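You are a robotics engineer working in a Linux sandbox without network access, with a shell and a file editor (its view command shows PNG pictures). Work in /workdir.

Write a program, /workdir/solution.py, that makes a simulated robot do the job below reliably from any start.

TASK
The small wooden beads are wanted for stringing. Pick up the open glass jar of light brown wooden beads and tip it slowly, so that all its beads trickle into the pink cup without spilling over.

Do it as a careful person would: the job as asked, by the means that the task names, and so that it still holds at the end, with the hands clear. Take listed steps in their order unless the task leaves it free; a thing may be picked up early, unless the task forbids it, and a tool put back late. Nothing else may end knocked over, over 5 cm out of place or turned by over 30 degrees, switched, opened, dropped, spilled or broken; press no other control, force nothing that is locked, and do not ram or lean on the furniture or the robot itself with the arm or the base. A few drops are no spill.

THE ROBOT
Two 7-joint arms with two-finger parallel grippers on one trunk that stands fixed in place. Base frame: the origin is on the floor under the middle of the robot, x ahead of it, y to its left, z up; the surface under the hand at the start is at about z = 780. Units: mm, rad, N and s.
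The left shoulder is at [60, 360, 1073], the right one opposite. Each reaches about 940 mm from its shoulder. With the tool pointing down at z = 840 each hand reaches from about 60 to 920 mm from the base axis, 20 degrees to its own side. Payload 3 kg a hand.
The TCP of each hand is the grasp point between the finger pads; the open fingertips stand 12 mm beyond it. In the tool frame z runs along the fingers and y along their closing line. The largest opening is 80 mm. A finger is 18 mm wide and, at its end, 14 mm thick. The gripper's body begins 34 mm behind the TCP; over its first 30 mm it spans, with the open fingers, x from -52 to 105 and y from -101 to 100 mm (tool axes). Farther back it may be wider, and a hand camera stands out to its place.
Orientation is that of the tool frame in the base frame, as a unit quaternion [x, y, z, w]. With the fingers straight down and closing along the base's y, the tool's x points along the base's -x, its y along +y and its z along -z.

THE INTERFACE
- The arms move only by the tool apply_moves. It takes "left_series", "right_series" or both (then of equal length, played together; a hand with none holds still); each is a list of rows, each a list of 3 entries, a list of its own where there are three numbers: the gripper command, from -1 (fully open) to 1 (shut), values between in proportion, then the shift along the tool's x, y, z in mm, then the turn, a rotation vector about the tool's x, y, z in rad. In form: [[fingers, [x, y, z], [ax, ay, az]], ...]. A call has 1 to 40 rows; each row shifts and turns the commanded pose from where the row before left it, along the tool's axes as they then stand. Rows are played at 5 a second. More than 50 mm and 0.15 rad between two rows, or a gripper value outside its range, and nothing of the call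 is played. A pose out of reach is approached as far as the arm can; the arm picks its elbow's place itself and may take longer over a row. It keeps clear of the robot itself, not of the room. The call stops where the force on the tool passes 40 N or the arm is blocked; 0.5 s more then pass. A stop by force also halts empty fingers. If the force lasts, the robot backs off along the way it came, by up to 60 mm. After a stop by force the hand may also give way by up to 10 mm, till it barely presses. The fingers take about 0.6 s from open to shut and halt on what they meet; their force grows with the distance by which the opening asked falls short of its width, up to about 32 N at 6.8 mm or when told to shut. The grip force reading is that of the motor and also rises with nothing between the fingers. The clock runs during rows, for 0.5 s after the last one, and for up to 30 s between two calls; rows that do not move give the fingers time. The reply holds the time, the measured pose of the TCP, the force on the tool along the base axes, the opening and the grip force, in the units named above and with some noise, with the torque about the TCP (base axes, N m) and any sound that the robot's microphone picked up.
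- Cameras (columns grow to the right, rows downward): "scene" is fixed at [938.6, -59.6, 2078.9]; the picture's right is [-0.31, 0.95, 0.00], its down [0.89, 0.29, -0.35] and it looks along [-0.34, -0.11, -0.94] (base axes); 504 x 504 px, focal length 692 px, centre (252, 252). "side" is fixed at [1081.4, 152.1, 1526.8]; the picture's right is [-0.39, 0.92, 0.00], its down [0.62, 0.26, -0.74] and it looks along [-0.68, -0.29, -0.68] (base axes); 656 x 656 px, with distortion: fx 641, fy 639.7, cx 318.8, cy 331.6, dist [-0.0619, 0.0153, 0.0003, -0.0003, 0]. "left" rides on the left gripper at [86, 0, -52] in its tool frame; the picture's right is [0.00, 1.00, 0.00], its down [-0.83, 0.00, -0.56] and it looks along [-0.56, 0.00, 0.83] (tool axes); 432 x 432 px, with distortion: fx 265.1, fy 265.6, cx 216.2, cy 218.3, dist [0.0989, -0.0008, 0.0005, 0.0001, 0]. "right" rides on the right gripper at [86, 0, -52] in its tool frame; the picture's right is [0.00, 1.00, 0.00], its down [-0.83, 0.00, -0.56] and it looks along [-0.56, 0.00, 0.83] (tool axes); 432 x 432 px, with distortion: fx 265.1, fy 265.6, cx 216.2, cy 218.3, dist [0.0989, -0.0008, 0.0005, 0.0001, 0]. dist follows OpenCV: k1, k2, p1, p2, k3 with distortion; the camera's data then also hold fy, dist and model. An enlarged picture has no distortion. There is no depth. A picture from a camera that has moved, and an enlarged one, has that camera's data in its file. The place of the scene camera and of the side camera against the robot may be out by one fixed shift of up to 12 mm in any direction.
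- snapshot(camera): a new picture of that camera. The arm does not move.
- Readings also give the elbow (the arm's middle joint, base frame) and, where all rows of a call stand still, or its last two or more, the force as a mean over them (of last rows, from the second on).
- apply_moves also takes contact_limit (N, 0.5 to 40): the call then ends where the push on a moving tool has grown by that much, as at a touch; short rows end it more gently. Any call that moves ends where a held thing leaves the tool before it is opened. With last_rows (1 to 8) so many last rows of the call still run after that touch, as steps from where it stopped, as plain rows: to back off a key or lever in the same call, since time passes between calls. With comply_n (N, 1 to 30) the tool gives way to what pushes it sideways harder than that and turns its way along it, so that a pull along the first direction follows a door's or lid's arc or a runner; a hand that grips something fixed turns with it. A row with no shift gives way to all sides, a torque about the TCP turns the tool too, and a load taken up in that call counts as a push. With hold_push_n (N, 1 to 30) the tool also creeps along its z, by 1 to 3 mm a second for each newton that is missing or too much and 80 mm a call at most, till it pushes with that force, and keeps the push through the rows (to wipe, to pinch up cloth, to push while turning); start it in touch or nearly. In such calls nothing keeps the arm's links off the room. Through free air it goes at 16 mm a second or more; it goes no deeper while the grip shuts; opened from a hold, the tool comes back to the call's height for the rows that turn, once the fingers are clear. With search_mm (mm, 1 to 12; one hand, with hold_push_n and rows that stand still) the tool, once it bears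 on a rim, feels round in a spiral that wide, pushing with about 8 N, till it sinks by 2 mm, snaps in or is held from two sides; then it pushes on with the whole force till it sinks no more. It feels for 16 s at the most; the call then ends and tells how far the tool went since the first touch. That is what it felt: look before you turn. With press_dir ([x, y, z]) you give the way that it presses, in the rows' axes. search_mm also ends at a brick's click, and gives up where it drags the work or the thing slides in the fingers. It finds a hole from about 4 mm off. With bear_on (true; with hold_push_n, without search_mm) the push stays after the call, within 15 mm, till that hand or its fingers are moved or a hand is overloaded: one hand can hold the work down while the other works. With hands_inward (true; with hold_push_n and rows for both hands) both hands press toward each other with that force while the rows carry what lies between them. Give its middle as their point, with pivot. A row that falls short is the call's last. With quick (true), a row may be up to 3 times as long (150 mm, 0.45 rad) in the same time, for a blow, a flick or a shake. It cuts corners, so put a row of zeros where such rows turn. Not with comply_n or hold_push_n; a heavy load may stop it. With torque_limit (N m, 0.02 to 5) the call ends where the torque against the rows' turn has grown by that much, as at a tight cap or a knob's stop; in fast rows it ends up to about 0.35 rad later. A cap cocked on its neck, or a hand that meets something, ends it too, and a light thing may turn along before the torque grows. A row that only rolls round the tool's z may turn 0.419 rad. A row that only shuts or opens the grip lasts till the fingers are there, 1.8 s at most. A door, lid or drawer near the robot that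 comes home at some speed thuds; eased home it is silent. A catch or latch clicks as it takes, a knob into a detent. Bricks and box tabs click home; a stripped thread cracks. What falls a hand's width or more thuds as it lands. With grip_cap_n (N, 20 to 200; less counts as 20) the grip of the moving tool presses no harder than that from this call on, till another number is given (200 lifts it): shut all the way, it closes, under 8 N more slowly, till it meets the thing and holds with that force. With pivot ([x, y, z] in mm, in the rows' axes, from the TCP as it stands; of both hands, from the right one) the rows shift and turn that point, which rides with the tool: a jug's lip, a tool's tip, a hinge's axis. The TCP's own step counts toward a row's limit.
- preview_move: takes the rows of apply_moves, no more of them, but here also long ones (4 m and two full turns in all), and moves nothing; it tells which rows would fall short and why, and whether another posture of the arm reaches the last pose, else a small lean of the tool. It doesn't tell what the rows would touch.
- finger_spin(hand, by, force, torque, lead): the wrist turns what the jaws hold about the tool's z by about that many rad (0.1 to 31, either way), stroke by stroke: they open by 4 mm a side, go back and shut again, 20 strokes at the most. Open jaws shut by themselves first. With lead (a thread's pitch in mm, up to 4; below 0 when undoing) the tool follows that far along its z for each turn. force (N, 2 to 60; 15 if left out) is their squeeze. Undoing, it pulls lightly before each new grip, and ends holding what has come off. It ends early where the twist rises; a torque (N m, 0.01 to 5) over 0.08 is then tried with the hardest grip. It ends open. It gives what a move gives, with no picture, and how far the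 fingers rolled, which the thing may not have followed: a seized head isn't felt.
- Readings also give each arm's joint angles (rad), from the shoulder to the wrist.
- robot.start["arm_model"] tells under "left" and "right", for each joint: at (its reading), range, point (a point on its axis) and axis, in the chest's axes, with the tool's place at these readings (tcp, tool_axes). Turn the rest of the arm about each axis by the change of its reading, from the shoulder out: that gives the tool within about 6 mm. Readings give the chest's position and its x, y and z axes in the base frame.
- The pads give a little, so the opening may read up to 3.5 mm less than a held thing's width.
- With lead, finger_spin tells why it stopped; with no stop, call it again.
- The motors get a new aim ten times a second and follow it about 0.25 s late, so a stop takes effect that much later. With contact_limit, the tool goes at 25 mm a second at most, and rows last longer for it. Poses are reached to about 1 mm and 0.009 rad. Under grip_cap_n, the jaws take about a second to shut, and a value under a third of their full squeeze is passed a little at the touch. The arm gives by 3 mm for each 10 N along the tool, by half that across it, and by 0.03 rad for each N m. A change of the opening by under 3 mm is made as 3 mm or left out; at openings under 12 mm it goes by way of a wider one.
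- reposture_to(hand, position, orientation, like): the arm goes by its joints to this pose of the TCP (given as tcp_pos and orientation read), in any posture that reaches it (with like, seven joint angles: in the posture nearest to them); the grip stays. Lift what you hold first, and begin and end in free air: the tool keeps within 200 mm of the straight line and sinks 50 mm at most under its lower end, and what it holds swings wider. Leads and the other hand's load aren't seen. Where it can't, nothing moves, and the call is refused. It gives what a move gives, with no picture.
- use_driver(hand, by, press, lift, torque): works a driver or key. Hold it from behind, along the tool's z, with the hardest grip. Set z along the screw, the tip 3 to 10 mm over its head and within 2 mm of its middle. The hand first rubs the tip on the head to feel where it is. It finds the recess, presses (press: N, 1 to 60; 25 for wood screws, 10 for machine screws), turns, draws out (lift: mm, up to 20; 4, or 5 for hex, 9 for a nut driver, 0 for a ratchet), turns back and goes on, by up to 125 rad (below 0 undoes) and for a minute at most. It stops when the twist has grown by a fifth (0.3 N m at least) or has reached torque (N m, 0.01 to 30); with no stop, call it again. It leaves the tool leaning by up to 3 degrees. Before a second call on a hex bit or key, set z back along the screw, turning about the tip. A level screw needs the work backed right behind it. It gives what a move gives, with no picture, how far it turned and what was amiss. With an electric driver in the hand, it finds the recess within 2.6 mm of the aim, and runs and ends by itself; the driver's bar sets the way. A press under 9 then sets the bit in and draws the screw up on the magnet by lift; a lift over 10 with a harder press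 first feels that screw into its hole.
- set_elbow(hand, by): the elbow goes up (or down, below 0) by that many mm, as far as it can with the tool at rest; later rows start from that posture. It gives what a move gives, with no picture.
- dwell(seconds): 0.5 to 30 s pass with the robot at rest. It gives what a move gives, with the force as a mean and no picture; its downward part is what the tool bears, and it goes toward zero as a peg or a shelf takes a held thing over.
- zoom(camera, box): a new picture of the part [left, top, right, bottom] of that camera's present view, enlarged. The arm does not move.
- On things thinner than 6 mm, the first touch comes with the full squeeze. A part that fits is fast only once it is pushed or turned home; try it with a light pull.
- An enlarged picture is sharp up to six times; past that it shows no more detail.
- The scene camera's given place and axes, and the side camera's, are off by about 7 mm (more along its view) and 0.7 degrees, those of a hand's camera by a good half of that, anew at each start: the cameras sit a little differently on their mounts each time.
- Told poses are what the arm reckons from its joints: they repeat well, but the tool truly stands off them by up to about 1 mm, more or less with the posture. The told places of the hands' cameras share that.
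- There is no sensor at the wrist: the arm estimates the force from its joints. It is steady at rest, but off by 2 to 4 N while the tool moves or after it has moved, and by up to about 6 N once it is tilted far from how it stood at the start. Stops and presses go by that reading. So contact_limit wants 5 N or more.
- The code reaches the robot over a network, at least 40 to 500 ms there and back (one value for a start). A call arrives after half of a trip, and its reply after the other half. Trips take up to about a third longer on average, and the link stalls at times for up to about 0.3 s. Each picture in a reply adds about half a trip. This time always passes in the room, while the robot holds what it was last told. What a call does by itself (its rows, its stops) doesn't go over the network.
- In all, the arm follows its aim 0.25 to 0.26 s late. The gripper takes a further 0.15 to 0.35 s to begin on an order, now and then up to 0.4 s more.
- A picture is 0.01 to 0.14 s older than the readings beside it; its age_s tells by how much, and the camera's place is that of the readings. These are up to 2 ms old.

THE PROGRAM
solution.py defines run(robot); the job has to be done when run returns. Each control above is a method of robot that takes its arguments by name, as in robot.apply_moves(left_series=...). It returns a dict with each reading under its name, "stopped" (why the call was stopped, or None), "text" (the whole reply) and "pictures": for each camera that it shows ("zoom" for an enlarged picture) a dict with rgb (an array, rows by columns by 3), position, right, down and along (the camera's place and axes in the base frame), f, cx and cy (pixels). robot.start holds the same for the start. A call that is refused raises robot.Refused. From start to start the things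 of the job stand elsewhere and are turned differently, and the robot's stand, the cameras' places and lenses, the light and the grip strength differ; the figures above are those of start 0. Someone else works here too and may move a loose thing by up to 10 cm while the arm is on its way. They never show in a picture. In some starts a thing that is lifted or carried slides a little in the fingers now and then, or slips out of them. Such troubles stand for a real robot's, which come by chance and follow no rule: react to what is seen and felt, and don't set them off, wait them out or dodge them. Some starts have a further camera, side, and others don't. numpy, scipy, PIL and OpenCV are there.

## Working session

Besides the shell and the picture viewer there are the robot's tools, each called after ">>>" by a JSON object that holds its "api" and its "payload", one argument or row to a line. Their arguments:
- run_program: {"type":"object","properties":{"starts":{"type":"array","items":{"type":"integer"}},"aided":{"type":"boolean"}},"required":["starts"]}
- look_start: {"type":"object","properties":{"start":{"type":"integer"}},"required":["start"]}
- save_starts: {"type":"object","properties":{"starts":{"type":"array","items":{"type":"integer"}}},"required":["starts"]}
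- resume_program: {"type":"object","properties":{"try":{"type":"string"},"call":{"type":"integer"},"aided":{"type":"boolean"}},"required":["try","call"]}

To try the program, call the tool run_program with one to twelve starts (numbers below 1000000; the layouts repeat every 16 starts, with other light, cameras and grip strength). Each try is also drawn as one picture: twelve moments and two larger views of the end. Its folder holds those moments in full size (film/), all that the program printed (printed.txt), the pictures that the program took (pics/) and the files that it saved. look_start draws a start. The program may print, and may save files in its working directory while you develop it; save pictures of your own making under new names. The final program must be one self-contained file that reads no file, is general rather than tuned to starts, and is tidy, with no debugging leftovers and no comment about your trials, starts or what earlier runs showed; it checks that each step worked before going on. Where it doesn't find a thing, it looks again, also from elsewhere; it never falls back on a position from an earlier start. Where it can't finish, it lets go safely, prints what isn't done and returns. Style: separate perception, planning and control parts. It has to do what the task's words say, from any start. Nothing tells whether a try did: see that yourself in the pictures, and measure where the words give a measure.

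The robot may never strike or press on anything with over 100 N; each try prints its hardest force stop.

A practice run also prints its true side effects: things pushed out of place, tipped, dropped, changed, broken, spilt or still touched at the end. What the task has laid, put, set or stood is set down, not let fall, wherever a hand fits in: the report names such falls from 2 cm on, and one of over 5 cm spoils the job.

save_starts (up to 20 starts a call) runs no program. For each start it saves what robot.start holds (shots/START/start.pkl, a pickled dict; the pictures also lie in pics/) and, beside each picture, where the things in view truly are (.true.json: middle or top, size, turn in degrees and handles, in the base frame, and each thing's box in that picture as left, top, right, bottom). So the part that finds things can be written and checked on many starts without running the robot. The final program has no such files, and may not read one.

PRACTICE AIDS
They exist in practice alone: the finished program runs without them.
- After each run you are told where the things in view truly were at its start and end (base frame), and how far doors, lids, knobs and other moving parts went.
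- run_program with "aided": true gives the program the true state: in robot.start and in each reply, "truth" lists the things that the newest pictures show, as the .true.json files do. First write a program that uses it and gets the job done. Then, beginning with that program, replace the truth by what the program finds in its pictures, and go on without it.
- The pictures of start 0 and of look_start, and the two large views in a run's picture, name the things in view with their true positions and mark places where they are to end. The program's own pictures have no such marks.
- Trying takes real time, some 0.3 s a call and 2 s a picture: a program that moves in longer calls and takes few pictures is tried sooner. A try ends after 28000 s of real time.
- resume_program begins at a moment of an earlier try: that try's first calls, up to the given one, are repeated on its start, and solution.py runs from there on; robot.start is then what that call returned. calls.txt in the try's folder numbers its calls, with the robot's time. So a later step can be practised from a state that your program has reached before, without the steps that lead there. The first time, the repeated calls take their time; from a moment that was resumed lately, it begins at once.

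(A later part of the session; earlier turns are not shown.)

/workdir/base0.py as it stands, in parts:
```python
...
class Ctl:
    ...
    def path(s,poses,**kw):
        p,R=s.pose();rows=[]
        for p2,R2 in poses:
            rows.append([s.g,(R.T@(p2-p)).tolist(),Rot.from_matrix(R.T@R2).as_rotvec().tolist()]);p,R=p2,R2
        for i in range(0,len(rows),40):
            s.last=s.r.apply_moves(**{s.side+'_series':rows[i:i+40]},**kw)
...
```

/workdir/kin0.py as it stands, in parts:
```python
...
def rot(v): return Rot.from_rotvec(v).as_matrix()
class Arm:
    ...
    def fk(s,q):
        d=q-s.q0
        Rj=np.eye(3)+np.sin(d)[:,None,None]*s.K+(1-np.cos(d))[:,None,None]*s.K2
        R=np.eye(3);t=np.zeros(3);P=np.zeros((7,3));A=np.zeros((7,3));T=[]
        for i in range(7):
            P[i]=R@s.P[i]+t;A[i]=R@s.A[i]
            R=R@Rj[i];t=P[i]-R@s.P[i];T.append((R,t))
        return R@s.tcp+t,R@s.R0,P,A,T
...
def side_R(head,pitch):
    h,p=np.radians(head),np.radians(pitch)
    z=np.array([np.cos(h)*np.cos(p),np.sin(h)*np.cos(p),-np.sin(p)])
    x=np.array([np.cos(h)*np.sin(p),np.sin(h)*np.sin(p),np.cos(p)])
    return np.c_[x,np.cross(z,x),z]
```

View /workdir/view/a.png

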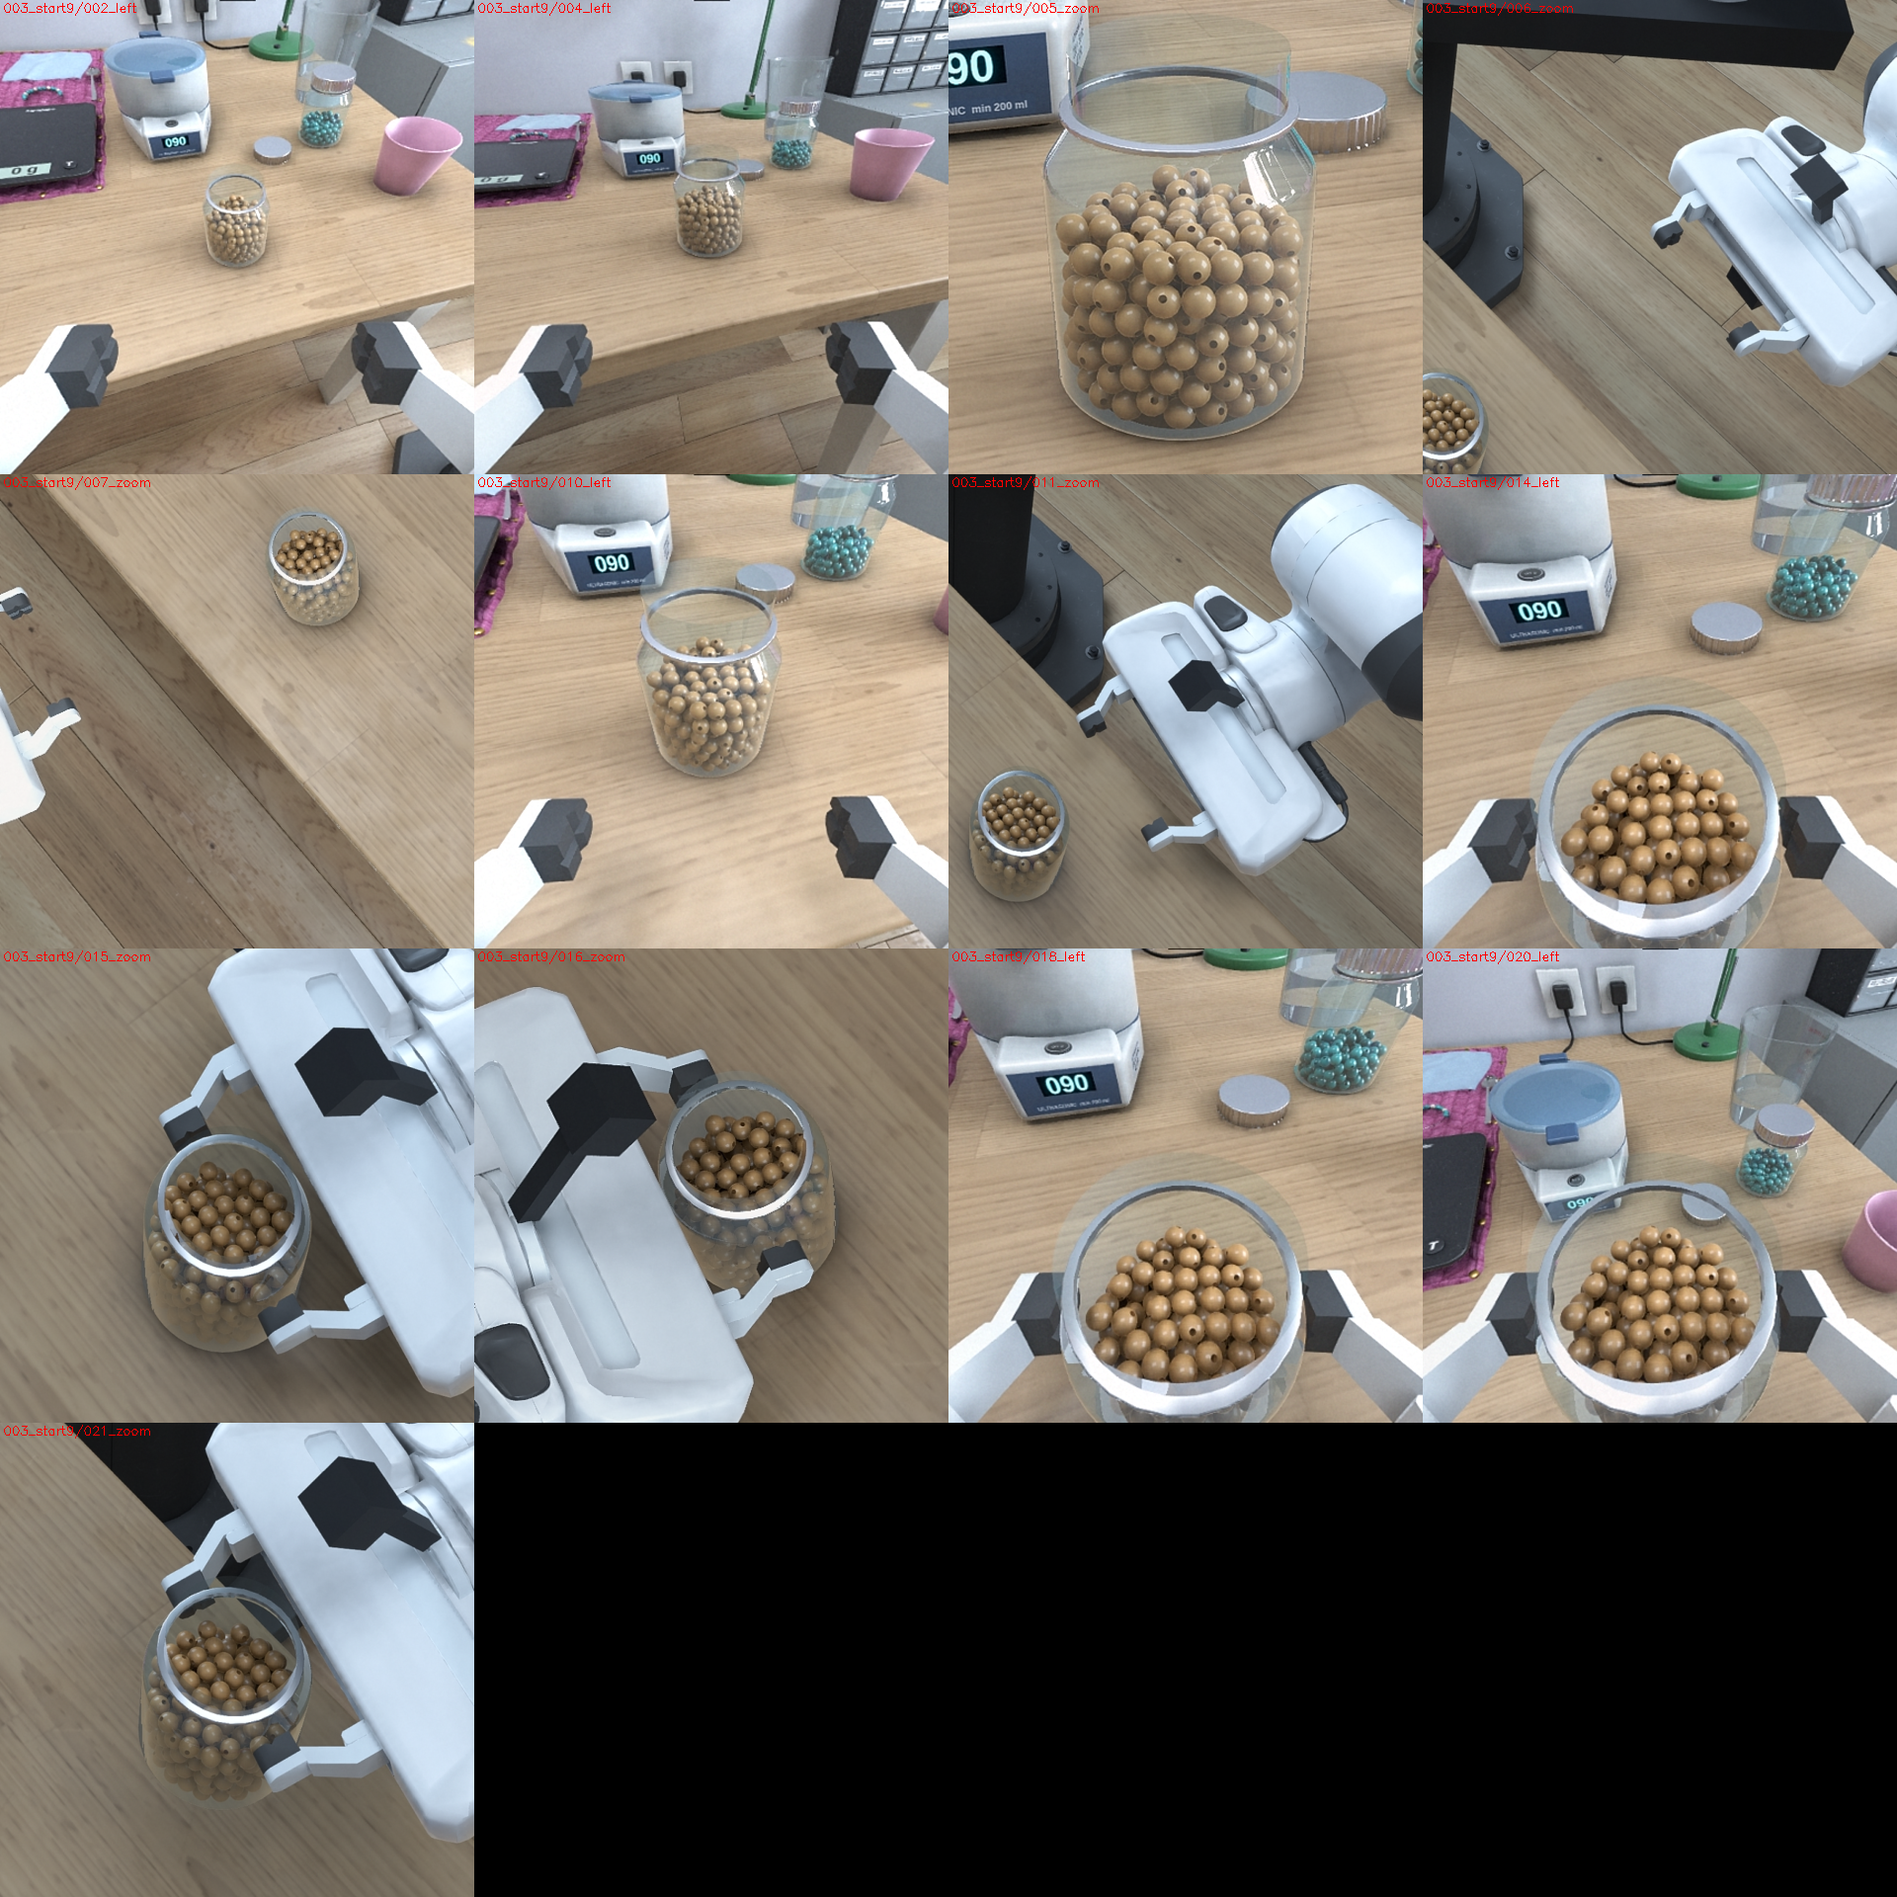

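```bash
cd /workdir; cat > dev.py <<'E'
import json,numpy as np,cv2
from PIL import Image
def load(f):
    p=json.load(open(f.replace('.png','.json')))
    p={k:(np.array(v) if isinstance(v,list) else v) for k,v in p.items()}
    p['rgb']=np.array(Image.open(f).convert('RGB'));return p
def project(p,X):
    d=np.asarray(X,float)-p['position'];z=d@p['along'];x=d@p['right']/z;y=d@p['down']/z
    if 'dist' in p:
        k1,k2,p1,p2,k3=p['dist'];r=x*x+y*y;k=1+r*(k1+r*(k2+r*k3))
        x,y=x*k+2*p1*x*y+p2*(r+2*x*x),y*k+p1*(r+2*y*y)+2*p2*x*y
    return np.stack([p['cx']+p['f']*x,p['cy']+p.get('fy',p['f'])*y],-1)
def circ(c,r,n=90):
    t=np.linspace(0,2*np.pi,n,endpoint=False);return np.array(c)+r*np.c_[np.cos(t),np.sin(t),0*t]
def draw(p,curves,s=2):
    im=cv2.resize(p['rgb'],None,fx=s,fy=s,interpolation=cv2.INTER_CUBIC)
    for X in curves:
        for u in project(p,X): cv2.circle(im,(int(round((u[0])*s)),int(round((u[1])*s))),1,(255,0,0),-1)
    return im
E
cat > /tmp/c.py <<'E'
import sys; sys.path.insert(0,'/workdir')
from dev import *
ims=[]
for f in ['005_zoom','014_left']:
    p=load(f'runs/003_start9/pics/{f}.png');print({k:v for k,v in p.items() if k!='rgb'})
    ims.append(draw(p,[circ([662,71,780+h],r,50) for h,r in [(0,33),(4,36),(74,36),(86,30),(98,28)]]))
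Image.fromarray(np.hstack(ims)).save('view/a.png')
E
python3 /tmp/c.py
```

```text
{'position': array([526.3, 306.5, 968.3]), 'right': array([-8.666e-01, -4.990e-01, -8.000e-04]), 'down': array([-0.2797,  0.4871, -0.8274]), 'along': array([ 0.4133, -0.7168, -0.5616]), 'f': 1010.1, 'cx': 216.8, 'cy': 340.7, 'age_s': 0.087}
{'position': array([644.4, 101.4, 938.3]), 'right': array([-0.866 , -0.5   , -0.0026]), 'down': array([-0.375 ,  0.6528, -0.6582]), 'along': array([ 0.3308, -0.5691, -0.7529]), 'f': 265.1, 'cx': 216.2, 'cy': 218.3, 'fy': 265.6, 'dist': array([ 0.0989, -0.0008,  0.0005,  0.0001,  0.    ]), 'model': 'radial', 'age_s': 0.097}
```

View /workdir/view/a.png

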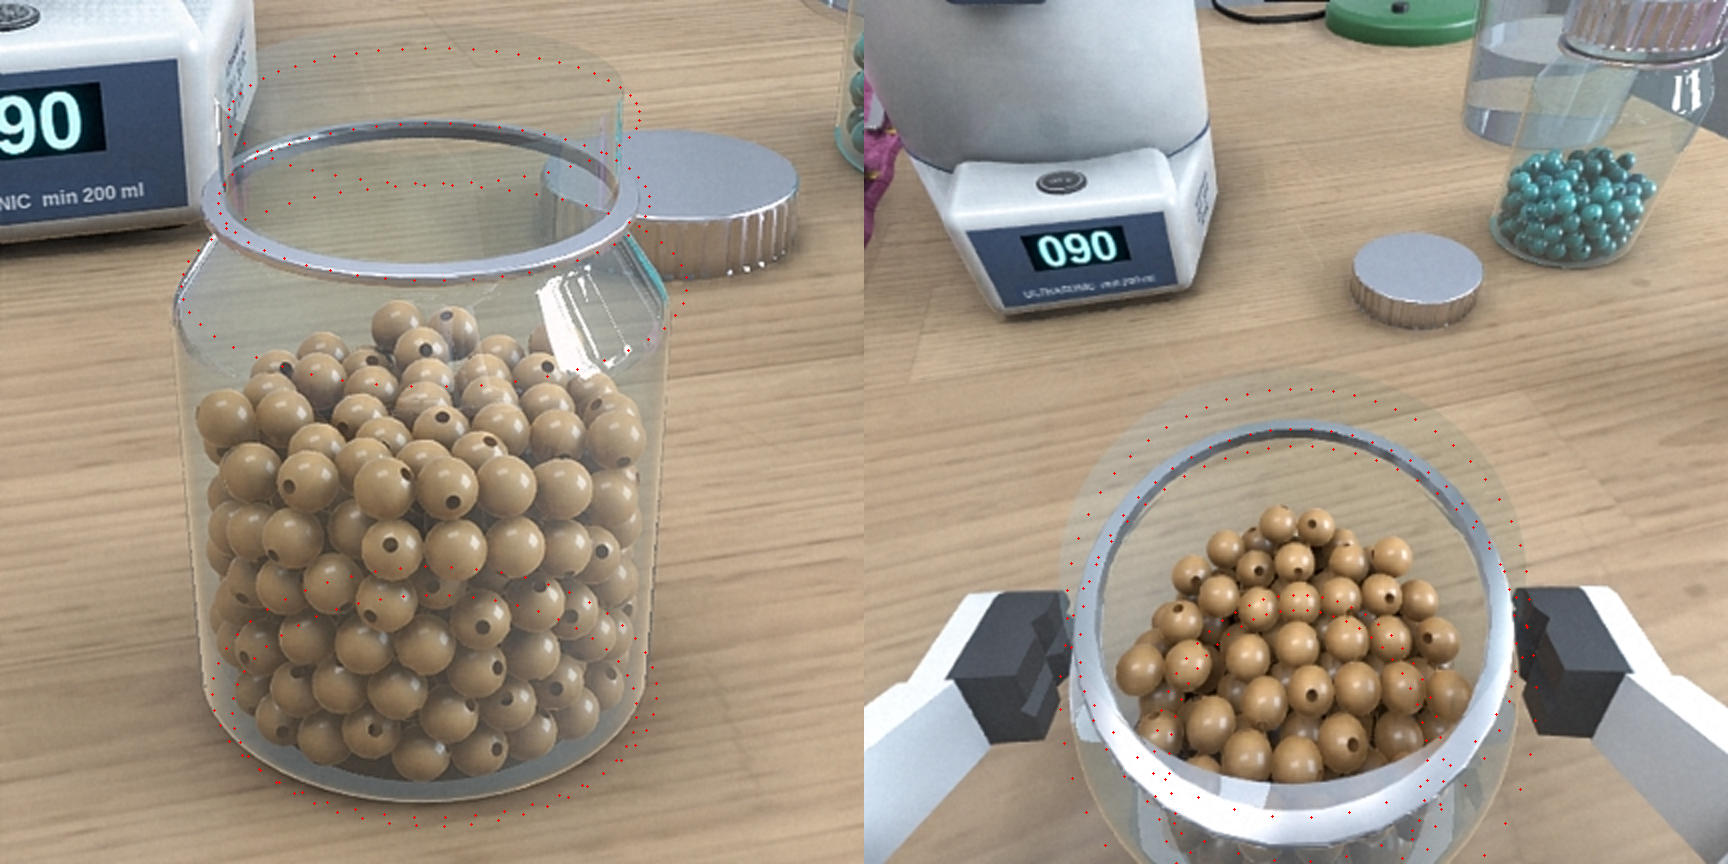

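```bash
cd /workdir; cat > /tmp/d.py <<'E'
import sys; sys.path.insert(0,'/workdir')
from kin0 import *
np.set_printoptions(precision=2,suppress=True,linewidth=170)
s=pickle.load(open('shots/0/start.pkl','rb'))
a=Arm(s,'left')
def ikn(p,Rt,q,it=25):
    mid=a.lim.mean(1);half=(a.lim[:,1]-a.lim[:,0])/2
    for k in range(it):
        x,R,P,A,_=a.fk(q)
        e=np.r_[(p-x)/300,Rot.from_matrix(Rt@R.T).as_rotvec()]
        J=np.vstack([np.cross(A,x-P).T/300,A.T]);n=np.linalg.norm(e)
        Ji=J.T@np.linalg.inv(J@J.T+1e-3*np.eye(6))
        g=np.maximum(0,0.7-(q-a.lim[:,0]))-np.maximum(0,0.7-(a.lim[:,1]-q))
        g[2]-=0.1*q[2]
        dq=Ji@(e*min(1,0.5/max(n,1e-9)))+(0.3*(np.eye(7)-Ji@J)@g if k<it-4 else 0)
        q=np.clip(q+dq,a.lim[:,0],a.lim[:,1])
    return q,n<5e-3
def pour_pose(cup,D,beta,th,pitch=15,h=62):
    d=np.array([np.cos(np.radians(D)),np.sin(np.radians(D)),0]);ax=np.cross([0,0,1],d)
    H=D-beta;u=np.array([np.cos(np.radians(H)),np.sin(np.radians(H)),0])
    T=rot(ax*np.radians(th));lip=np.array([*cup,780+np.interp(th,[0,60,90,120],[200,110,92,85])])-15*d
    off=-27.5*d-7*u+np.array([0,0,h-98])
    return lip+T@off,T@side_R(H,pitch)
for cup in [(541,-251),(666,-105),(453,-106),(429,-290),(542,1),(631,-174)]:
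  print('cup',cup,'az',np.degrees(np.arctan2(cup[1]-360,cup[0]-60)).round())
  for beta in [0]:
    for D in [-200,-180,-160,-140,-120,-100,-80,-20,0,20,40,60,80]:
        H=D-beta
        q=np.array([.3,.8,0,1.8,1.8,1.2,.6]) if H<-45 else np.array([.7,.8,0,1.8,-1.8,1.2,-.6])
        qs=[];oks=[];zs=[]
        for th in range(0,141,10):
            q,ok=ikn(*pour_pose(cup,D,beta,th),q,60 if th==0 else 12);qs.append(q);oks.append(ok)
            zs.append(a.fk(q)[2][4][2]-780)
        qs=np.array(qs);m=np.minimum(qs-a.lim[:,0],a.lim[:,1]-qs)
        if all(oks): print('  ',beta,D,'margin',m.min(0),'q0',qs[0],'q1',qs[-1],'wz',round(min(zs)))
        else: print('  ',beta,D,''.join('.x'[not o] for o in oks))
E
python3 /tmp/d.py
```

```text
cup (541, -251) az -52.0
   0 -200 xxxxxxxxxxxxxx.
   0 -180 xxxxxxxx.xxxxxx
   0 -160 xxxxxxx........
   0 -140 xx.............
   0 -120 ...........xxxx
   0 -100 ..........xxxxx
   0 -80 .......xxxxxxxx
   0 -20 ..........xxxxx
   0 0 ..........xxxxx
   0 20 ...........xxxx
   0 40 xxxx...........
   0 60 xxxxxxxxxxxxxxx
   0 80 xxxxxxxx.xxxxxx
cup (666, -105) az -37.0
   0 -200 xxxxxxxxxxxxxxx
   0 -180 xxxxxxxxxxxxxxx
   0 -160 xxxxxxxx.......
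   0 -140 xxxxxx.........
   0 -120 ..............x
   0 -100 ...........xxxx
   0 -80 ..........xxxxx
   0 -20 ..........xxxxx
   0 0 ...........xxxx
   0 20 ...........xxxx
   0 40 .............xx
   0 60 xxxxx.xxxxxxxxx
   0 80 xxxxxxx........
cup (453, -106) az -50.0
   0 -200 xxxx........xxx
   0 -180 xx.xxxxxxxxxxxx
   0 -160 margin [0.63 0.52 1.6  0.92 1.96 1.08 0.26] q0 [0.49 0.95 0.03 1.17 0.91 1.98 0.79] q1 [ 2.24  1.2  -1.27  2.12 -0.06  0.51  1.7 ] wz 233
   0 -140 margin [0.72 0.46 1.61 1.05 1.76 1.33 0.27] q0 [0.46 0.68 0.01 1.65 1.1  1.66 0.74] q1 [ 2.14  1.26 -1.25  1.87  0.06  0.97  1.75] wz 237
   0 -120 margin [0.88 0.41 1.61 0.95 1.5  1.29 0.22] q0 [0.46 0.47 0.02 2.01 1.37 1.39 0.67] q1 [ 1.97  1.31 -1.23  1.55  0.13  1.42  1.86] wz 245
   0 -100 margin [0.95 0.35 1.57 0.77 1.13 1.11 0.07] q0 [0.5  0.31 0.04 2.27 1.73 1.15 0.58] q1 [ 1.73  1.38 -1.21  1.18  0.23  1.86  2.  ] wz 256
   0 -80 .......x...xxxx
   0 -20 margin [1.82 0.4  2.63 0.36 0.63 0.74 0.94] q0 [ 1.04  0.19  0.04  2.44 -2.23  0.95 -0.42] q1 [ 0.65  1.33  0.23  0.46  0.32  2.38 -2.54] wz 288
   0 0 margin [1.76 0.76 2.6  0.76 1.1  1.12 1.15] q0 [ 1.1   0.31  0.1   2.27 -1.76  1.18 -0.58] q1 [ 0.53  0.97  0.21  1.15  0.52  1.94 -2.46] wz 284
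   0 20 margin [1.71 0.95 2.54 0.95 1.45 1.3  1.27] q0 [ 1.15  0.48  0.12  2.01 -1.41  1.43 -0.67] q1 [ 0.41  0.78  0.27  1.51  0.7   1.61 -2.37] wz 280
   0 40 margin [1.69 1.04 2.45 1.05 1.7  1.33 1.31] q0 [ 1.18  0.68  0.12  1.65 -1.16  1.71 -0.72] q1 [ 0.29  0.64  0.37  1.8   0.91  1.29 -2.34] wz 278
   0 60 margin [1.68 0.78 2.29 0.99 1.69 1.11 1.29] q0 [ 1.18  0.95  0.09  1.17 -0.98  2.01 -0.76] q1 [ 0.15  0.54  0.55  2.02  1.18  0.96 -2.36] wz 279
   0 80 xx.xxxxxxxxxxxx
cup (429, -290) az -60.0
   0 -200 xxxxxxxx.......
   0 -180 xxxxxxxxxxxxxxx
   0 -160 xxxx...........
   0 -140 margin [1.21 0.29 1.95 0.47 1.63 1.45 0.2 ] q0 [0.69 0.95 0.05 1.21 1.23 1.53 0.97] q1 [ 1.54  1.43 -0.88  0.57 -0.19  1.68  1.88] wz 246
   0 -120 ............xxx
   0 -100 .........xxxxxx
   0 -80 ......xxxxxxxxx
   0 -20 ...........xxxx
   0 0 ............xxx
   0 20 margin [1.55 0.42 2.38 0.54 1.51 1.44 1.65] q0 [ 1.31  0.97  0.13  1.18 -1.35  1.62 -0.96] q1 [ 0.67  1.3   0.43  0.64  0.63  1.68 -1.98] wz 254
   0 40 xxxx...........
   0 60 xxxxxxx........
   0 80 xxxxxxxxxxxxxxx
cup (542, 1) az -37.0
   0 -200 xxxx...........
   0 -180 xxx..........xx
   0 -160 margin [0.81 0.52 1.57 0.62 2.05 0.76 0.25] q0 [0.28 1.2  0.07 0.72 0.81 2.23 0.85] q1 [ 2.05  1.21 -1.29  2.28 -0.09  0.18  1.64] wz 227
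   0 -140 margin [0.85 0.51 1.6  0.95 1.89 1.2  0.25] q0 [ 0.27  0.82 -0.02  1.4   0.98  1.87  0.74] q1 [ 2.01  1.22 -1.27  2.07 -0.01  0.66  1.71] wz 233
   0 -120 margin [0.97 0.45 1.61 1.   1.67 1.32 0.25] q0 [ 0.26  0.59 -0.03  1.81  1.19  1.58  0.7 ] q1 [ 1.89  1.28 -1.25  1.8   0.1   1.11  1.78] wz 239
   0 -100 margin [1.12 0.4  1.6  0.86 1.38 1.23 0.16] q0 [ 0.28  0.4  -0.02  2.13  1.49  1.32  0.63] q1 [ 1.7   1.33 -1.23  1.48  0.17  1.55  1.9 ] wz 248
   0 -80 margin [1.14 0.33 1.52 0.67 0.98 1.03 0.01] q0 [0.33 0.24 0.01 2.36 1.89 1.09 0.52] q1 [ 1.45  1.4  -1.23  1.1   0.29  1.98  2.05] wz 259
   0 -20 ..............x
   0 0 margin [1.99 0.66 2.65 0.62 0.81 0.95 1.  ] q0 [ 0.88  0.2   0.02  2.42 -2.05  1.02 -0.48] q1 [ 0.38  1.07  0.16  0.94  0.42  2.14 -2.57] wz 289
   0 20 margin [1.92 0.86 2.61 0.8  1.25 1.17 1.19] q0 [ 0.94  0.34  0.07  2.22 -1.62  1.25 -0.6 ] q1 [ 0.26  0.86  0.21  1.34  0.59  1.82 -2.45] wz 284
   0 40 margin [1.89 1.03 2.54 0.97 1.56 1.31 1.27] q0 [ 0.98  0.52  0.08  1.93 -1.3   1.51 -0.68] q1 [ 0.15  0.7   0.28  1.65  0.79  1.5  -2.38] wz 280
   0 60 margin [1.88 0.99 2.44 1.01 1.8  1.29 1.29] q0 [ 0.98  0.74  0.07  1.55 -1.06  1.79 -0.72] q1 [ 0.04  0.57  0.38  1.91  1.02  1.19 -2.36] wz 279
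   0 80 margin [1.89 0.69 2.25 0.91 1.54 1.02 1.24] q0 [ 0.97  1.03  0.04  1.02 -0.9   2.11 -0.77] q1 [-0.11  0.49  0.58  2.11  1.32  0.87 -2.41] wz 279
cup (631, -174) az -43.0
   0 -200 xxxxxxxxxxxxxxx
   0 -180 xxxxxxxxxxxxxxx
   0 -160 xxxxxxxxxxxxxxx
   0 -140 xxxxxx..xxxxxxx
   0 -120 ............xxx
   0 -100 ..........xxxxx
   0 -80 ........xxxxxxx
   0 -20 ..........xxxxx
   0 0 ..........xxxxx
   0 20 ...........xxxx
   0 40 .............xx
   0 60 xxxxxxx........
   0 80 xxxxxxxx.xxxxxx
```

```bash
cd /workdir; cat > /tmp/c.py <<'E'
import sys; sys.path.insert(0,'/workdir')
from dev import *
from kin0 import *
import itertools
def box(c,ax,h):
    P=[]
    for i in range(3):
        for a,b in itertools.product([-1,1],[-1,1]):
            for t in np.linspace(-1,1,12):
                v=np.insert(np.array([a,b],float),i,t);P.append(np.array(c)+ax@(v*h))
    return np.array(P)
C=np.array([[0,1,0],[-.83,0,-.56],[-.56,0,.83]]).T
geo=[box(np.array([86,0,-52])-12*C[:,2],C,[12,12,12]),box([0,0,-67],np.eye(3),[31,101,33]),box([-41,0,-54],np.eye(3),[11,17,20]),box([0,47,0],np.eye(3),[9,7,12]),box([0,-47,0],np.eye(3),[9,7,12])]
ims=[]
for f,p0,R in [('003_start9/pics/006_zoom',[552.3, 261.0, 882.1],side_R(-60,0)),('003_start9/pics/016_zoom',[658.9, 77.0, 841.2],side_R(-60,15)),('002_start0/pics/003_zoom',[570.3, 127.5, 1159.1],np.diag([-1.,1,-1]))]:
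    p=load(f'runs/{f}.png')
    ims.append(cv2.resize(draw(p,[g@R.T+p0 for g in geo],1.3),(650,650)))
Image.fromarray(np.hstack(ims)).save('view/a.png')
E
python3 /tmp/c.py
```

```text
(no output)
```

View /workdir/view/a.png

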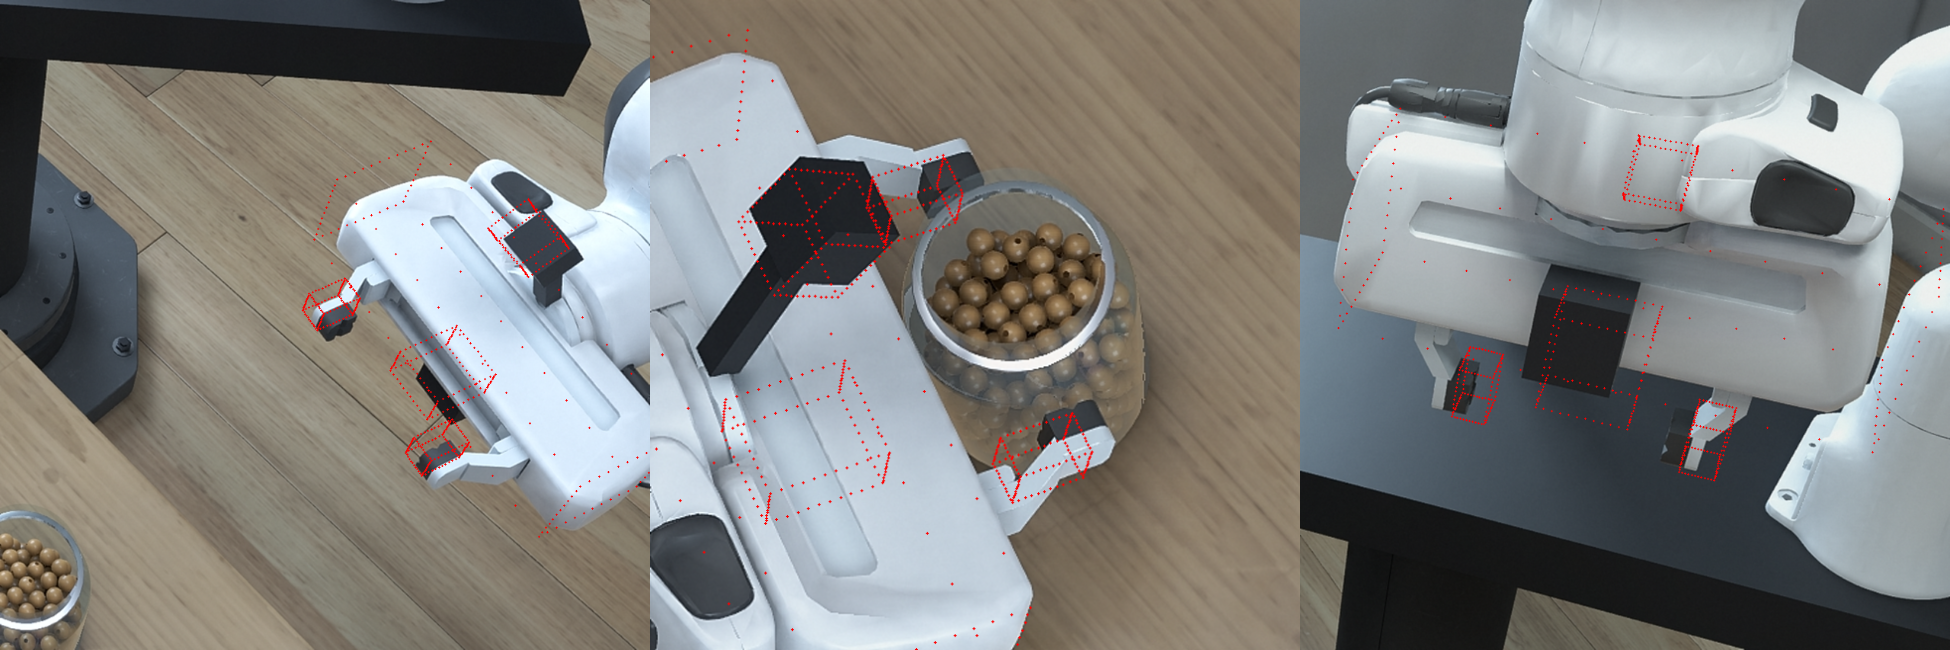

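```bash
cd /workdir; cat > /tmp/e.py <<'E'
import sys; sys.path.insert(0,'/workdir')
from kin0 import *
import itertools
np.set_printoptions(precision=0,suppress=True,linewidth=170)
def box(c,ax,h,step=4):
    g=[np.linspace(-k,k,int(2*k/step)+2) for k in h]
    P=np.array(np.meshgrid(*g)).reshape(3,-1).T
    P=P[(np.abs(P)>=np.array(h)-1e-6).any(1)]
    return np.array(c)+P@ax.T
C=np.array([[0,1,0],[-.83,0,-.56],[-.56,0,.83]]).T
parts=dict(cam=box(np.array([86,0,-52])-11*C[:,2],C,[14,14,12]),body=box([0,0,-67],np.eye(3),[28,101,33]),cube=box([-41,0,-54],np.eye(3),[11,17,20]),
 fing=np.vstack([box([0,s*43,0],np.eye(3),[9,7,12]) for s in(-1,1)]+[box([0,s*52,-22],np.eye(3),[10,10,12]) for s in(-1,1)]),wrist=box([0,0,-150],np.eye(3),[45,85,50]))
def pour_pose(beta,th,pitch,h,sl,zl):
    d=np.array([1.,0,0]);ax=np.array([0,1.,0])
    H=-beta;u=np.array([np.cos(np.radians(H)),np.sin(np.radians(H)),0])
    T=rot(ax*np.radians(th));lip=np.array([sl,0,zl])
    off=-27.5*d-7*u+np.array([0,0,h-98])
    return lip+T@off,T@side_R(H,pitch)
def cupd(P):
    r=np.hypot(P[:,0],P[:,1]);z=P[:,2]
    rr=np.interp(z,[0,75],[32,42]);dr=r-rr;dz=z-75
    return np.where((dr<0)&(dz<0),np.maximum(dr,dz),np.hypot(np.maximum(dr,0),np.maximum(dz,0)))
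ths=[50,60,70,80,90,100,110,120,130,140,150]
print(ths)
for pitch,h in [(15,62),(10,62)]:
 for beta in [0,30,45,60,75,90]:
  print('pitch',pitch,'beta',beta)
  for n in ['cam','body','fing']:
    o=[];t=[]
    for th in ths:
        p,R=pour_pose(beta,th,pitch,h,-18,np.interp(th,[50,70,90,110],[118,102,92,88]))
        P=parts[n]@R.T+p;o.append(cupd(P).min());t.append(P[:,2].min())
    print('   ',n,np.array(o),' table',round(min(t)))
E
python3 /tmp/e.py
```

```text
[50, 60, 70, 80, 90, 100, 110, 120, 130, 140, 150]
pitch 15 beta 0
    cam [127. 114.  99.  84.  69.  56.  44.  34.  27.  24.  22.]  table 46
    body [87. 86. 83. 81. 77. 74. 70. 65. 59. 52. 43.]  table 118
    fing [46. 44. 42. 42. 42. 43. 44. 47. 48. 50. 50.]  table 107
pitch 15 beta 30
    cam [119. 105.  89.  75.  60.  48.  36.  28.  24.  22.  19.]  table 40
    body [70. 66. 60. 56. 51. 49. 46. 43. 41. 37. 33.]  table 91
    fing [25. 23. 23. 24. 24. 26. 28. 31. 34. 37. 39.]  table 86
pitch 15 beta 45
    cam [113.  99.  83.  68.  54.  42.  31.  24.  21.  19.  15.]  table 35
    body [54. 49. 43. 40. 36. 34. 32. 31. 30. 28. 26.]  table 68
    fing [13. 11. 11. 14. 15. 18. 21. 24. 28. 32. 35.]  table 77
pitch 15 beta 60
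    cam [105.  93.  76.  62.  47.  35.  25.  20.  19.  16.  11.]  table 30
    body [34. 29. 25. 23. 21. 20. 19. 20. 20. 19. 19.]  table 47
    fing [ 3.  2.  2.  6.  9. 12. 15. 19. 23. 28. 31.]  table 70
pitch 15 beta 75
    cam [95. 83. 69. 55. 40. 29. 20. 16. 15. 11.  6.]  table 25
    body [14. 10.  7.  7.  7.  7.  8.  9. 10. 11. 12.]  table 29
    fing [-2. -2. -2.  3.  6.  9. 12. 16. 19. 23. 27.]  table 62
pitch 15 beta 90
    cam [86. 72. 58. 46. 33. 22. 14. 12. 10.  6.  0.]  table 19
    body [-5. -8. -8. -6. -4. -3. -1.  1.  2.  4.  6.]  table 13
    fing [-9. -9. -8. -2.  2.  5.  8. 11. 15. 19. 23.]  table 55
pitch 10 beta 0
    cam [132. 121. 107.  93.  78.  65.  52.  42.  34.  29.  28.]  table 54
    body [87. 86. 84. 84. 80. 78. 73. 69. 63. 56. 47.]  table 122
    fing [46. 45. 43. 43. 42. 43. 44. 46. 48. 49. 49.]  table 106
pitch 10 beta 30
    cam [124. 111.  96.  82.  68.  56.  44.  36.  30.  28.  25.]  table 47
    body [71. 68. 63. 59. 55. 52. 49. 47. 44. 41. 37.]  table 93
    fing [26. 24. 23. 24. 24. 26. 28. 31. 34. 36. 39.]  table 86
pitch 10 beta 45
    cam [115. 104.  88.  75.  60.  49.  38.  31.  26.  25.  22.]  table 42
    body [55. 51. 46. 43. 40. 38. 36. 35. 34. 32. 30.]  table 71
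    fing [13. 12. 11. 13. 15. 18. 20. 23. 27. 31. 34.]  table 76
pitch 10 beta 60
    cam [106.  95.  80.  66.  52.  41.  31.  25.  23.  21.  18.]  table 36
    body [36. 32. 28. 26. 24. 24. 23. 23. 23. 23. 23.]  table 47
    fing [ 4.  2.  2.  6.  9. 11. 14. 18. 22. 27. 31.]  table 70
pitch 10 beta 75
    cam [95. 83. 70. 58. 44. 33. 24. 20. 19. 16. 12.]  table 29
    body [15. 12. 11. 11. 11. 11. 12. 13. 14. 15. 16.]  table 27
    fing [-2. -2. -3.  2.  6.  8. 11. 15. 20. 24. 28.]  table 61
pitch 10 beta 90
    cam [84. 71. 58. 46. 34. 24. 17. 16. 14. 10.  6.]  table 22
    body [-4. -5. -5. -2. -1.  1.  2.  4.  5.  8. 10.]  table 13
    fing [-8. -9. -7. -1.  3.  6.  9. 12. 16. 20. 25.]  table 54
```

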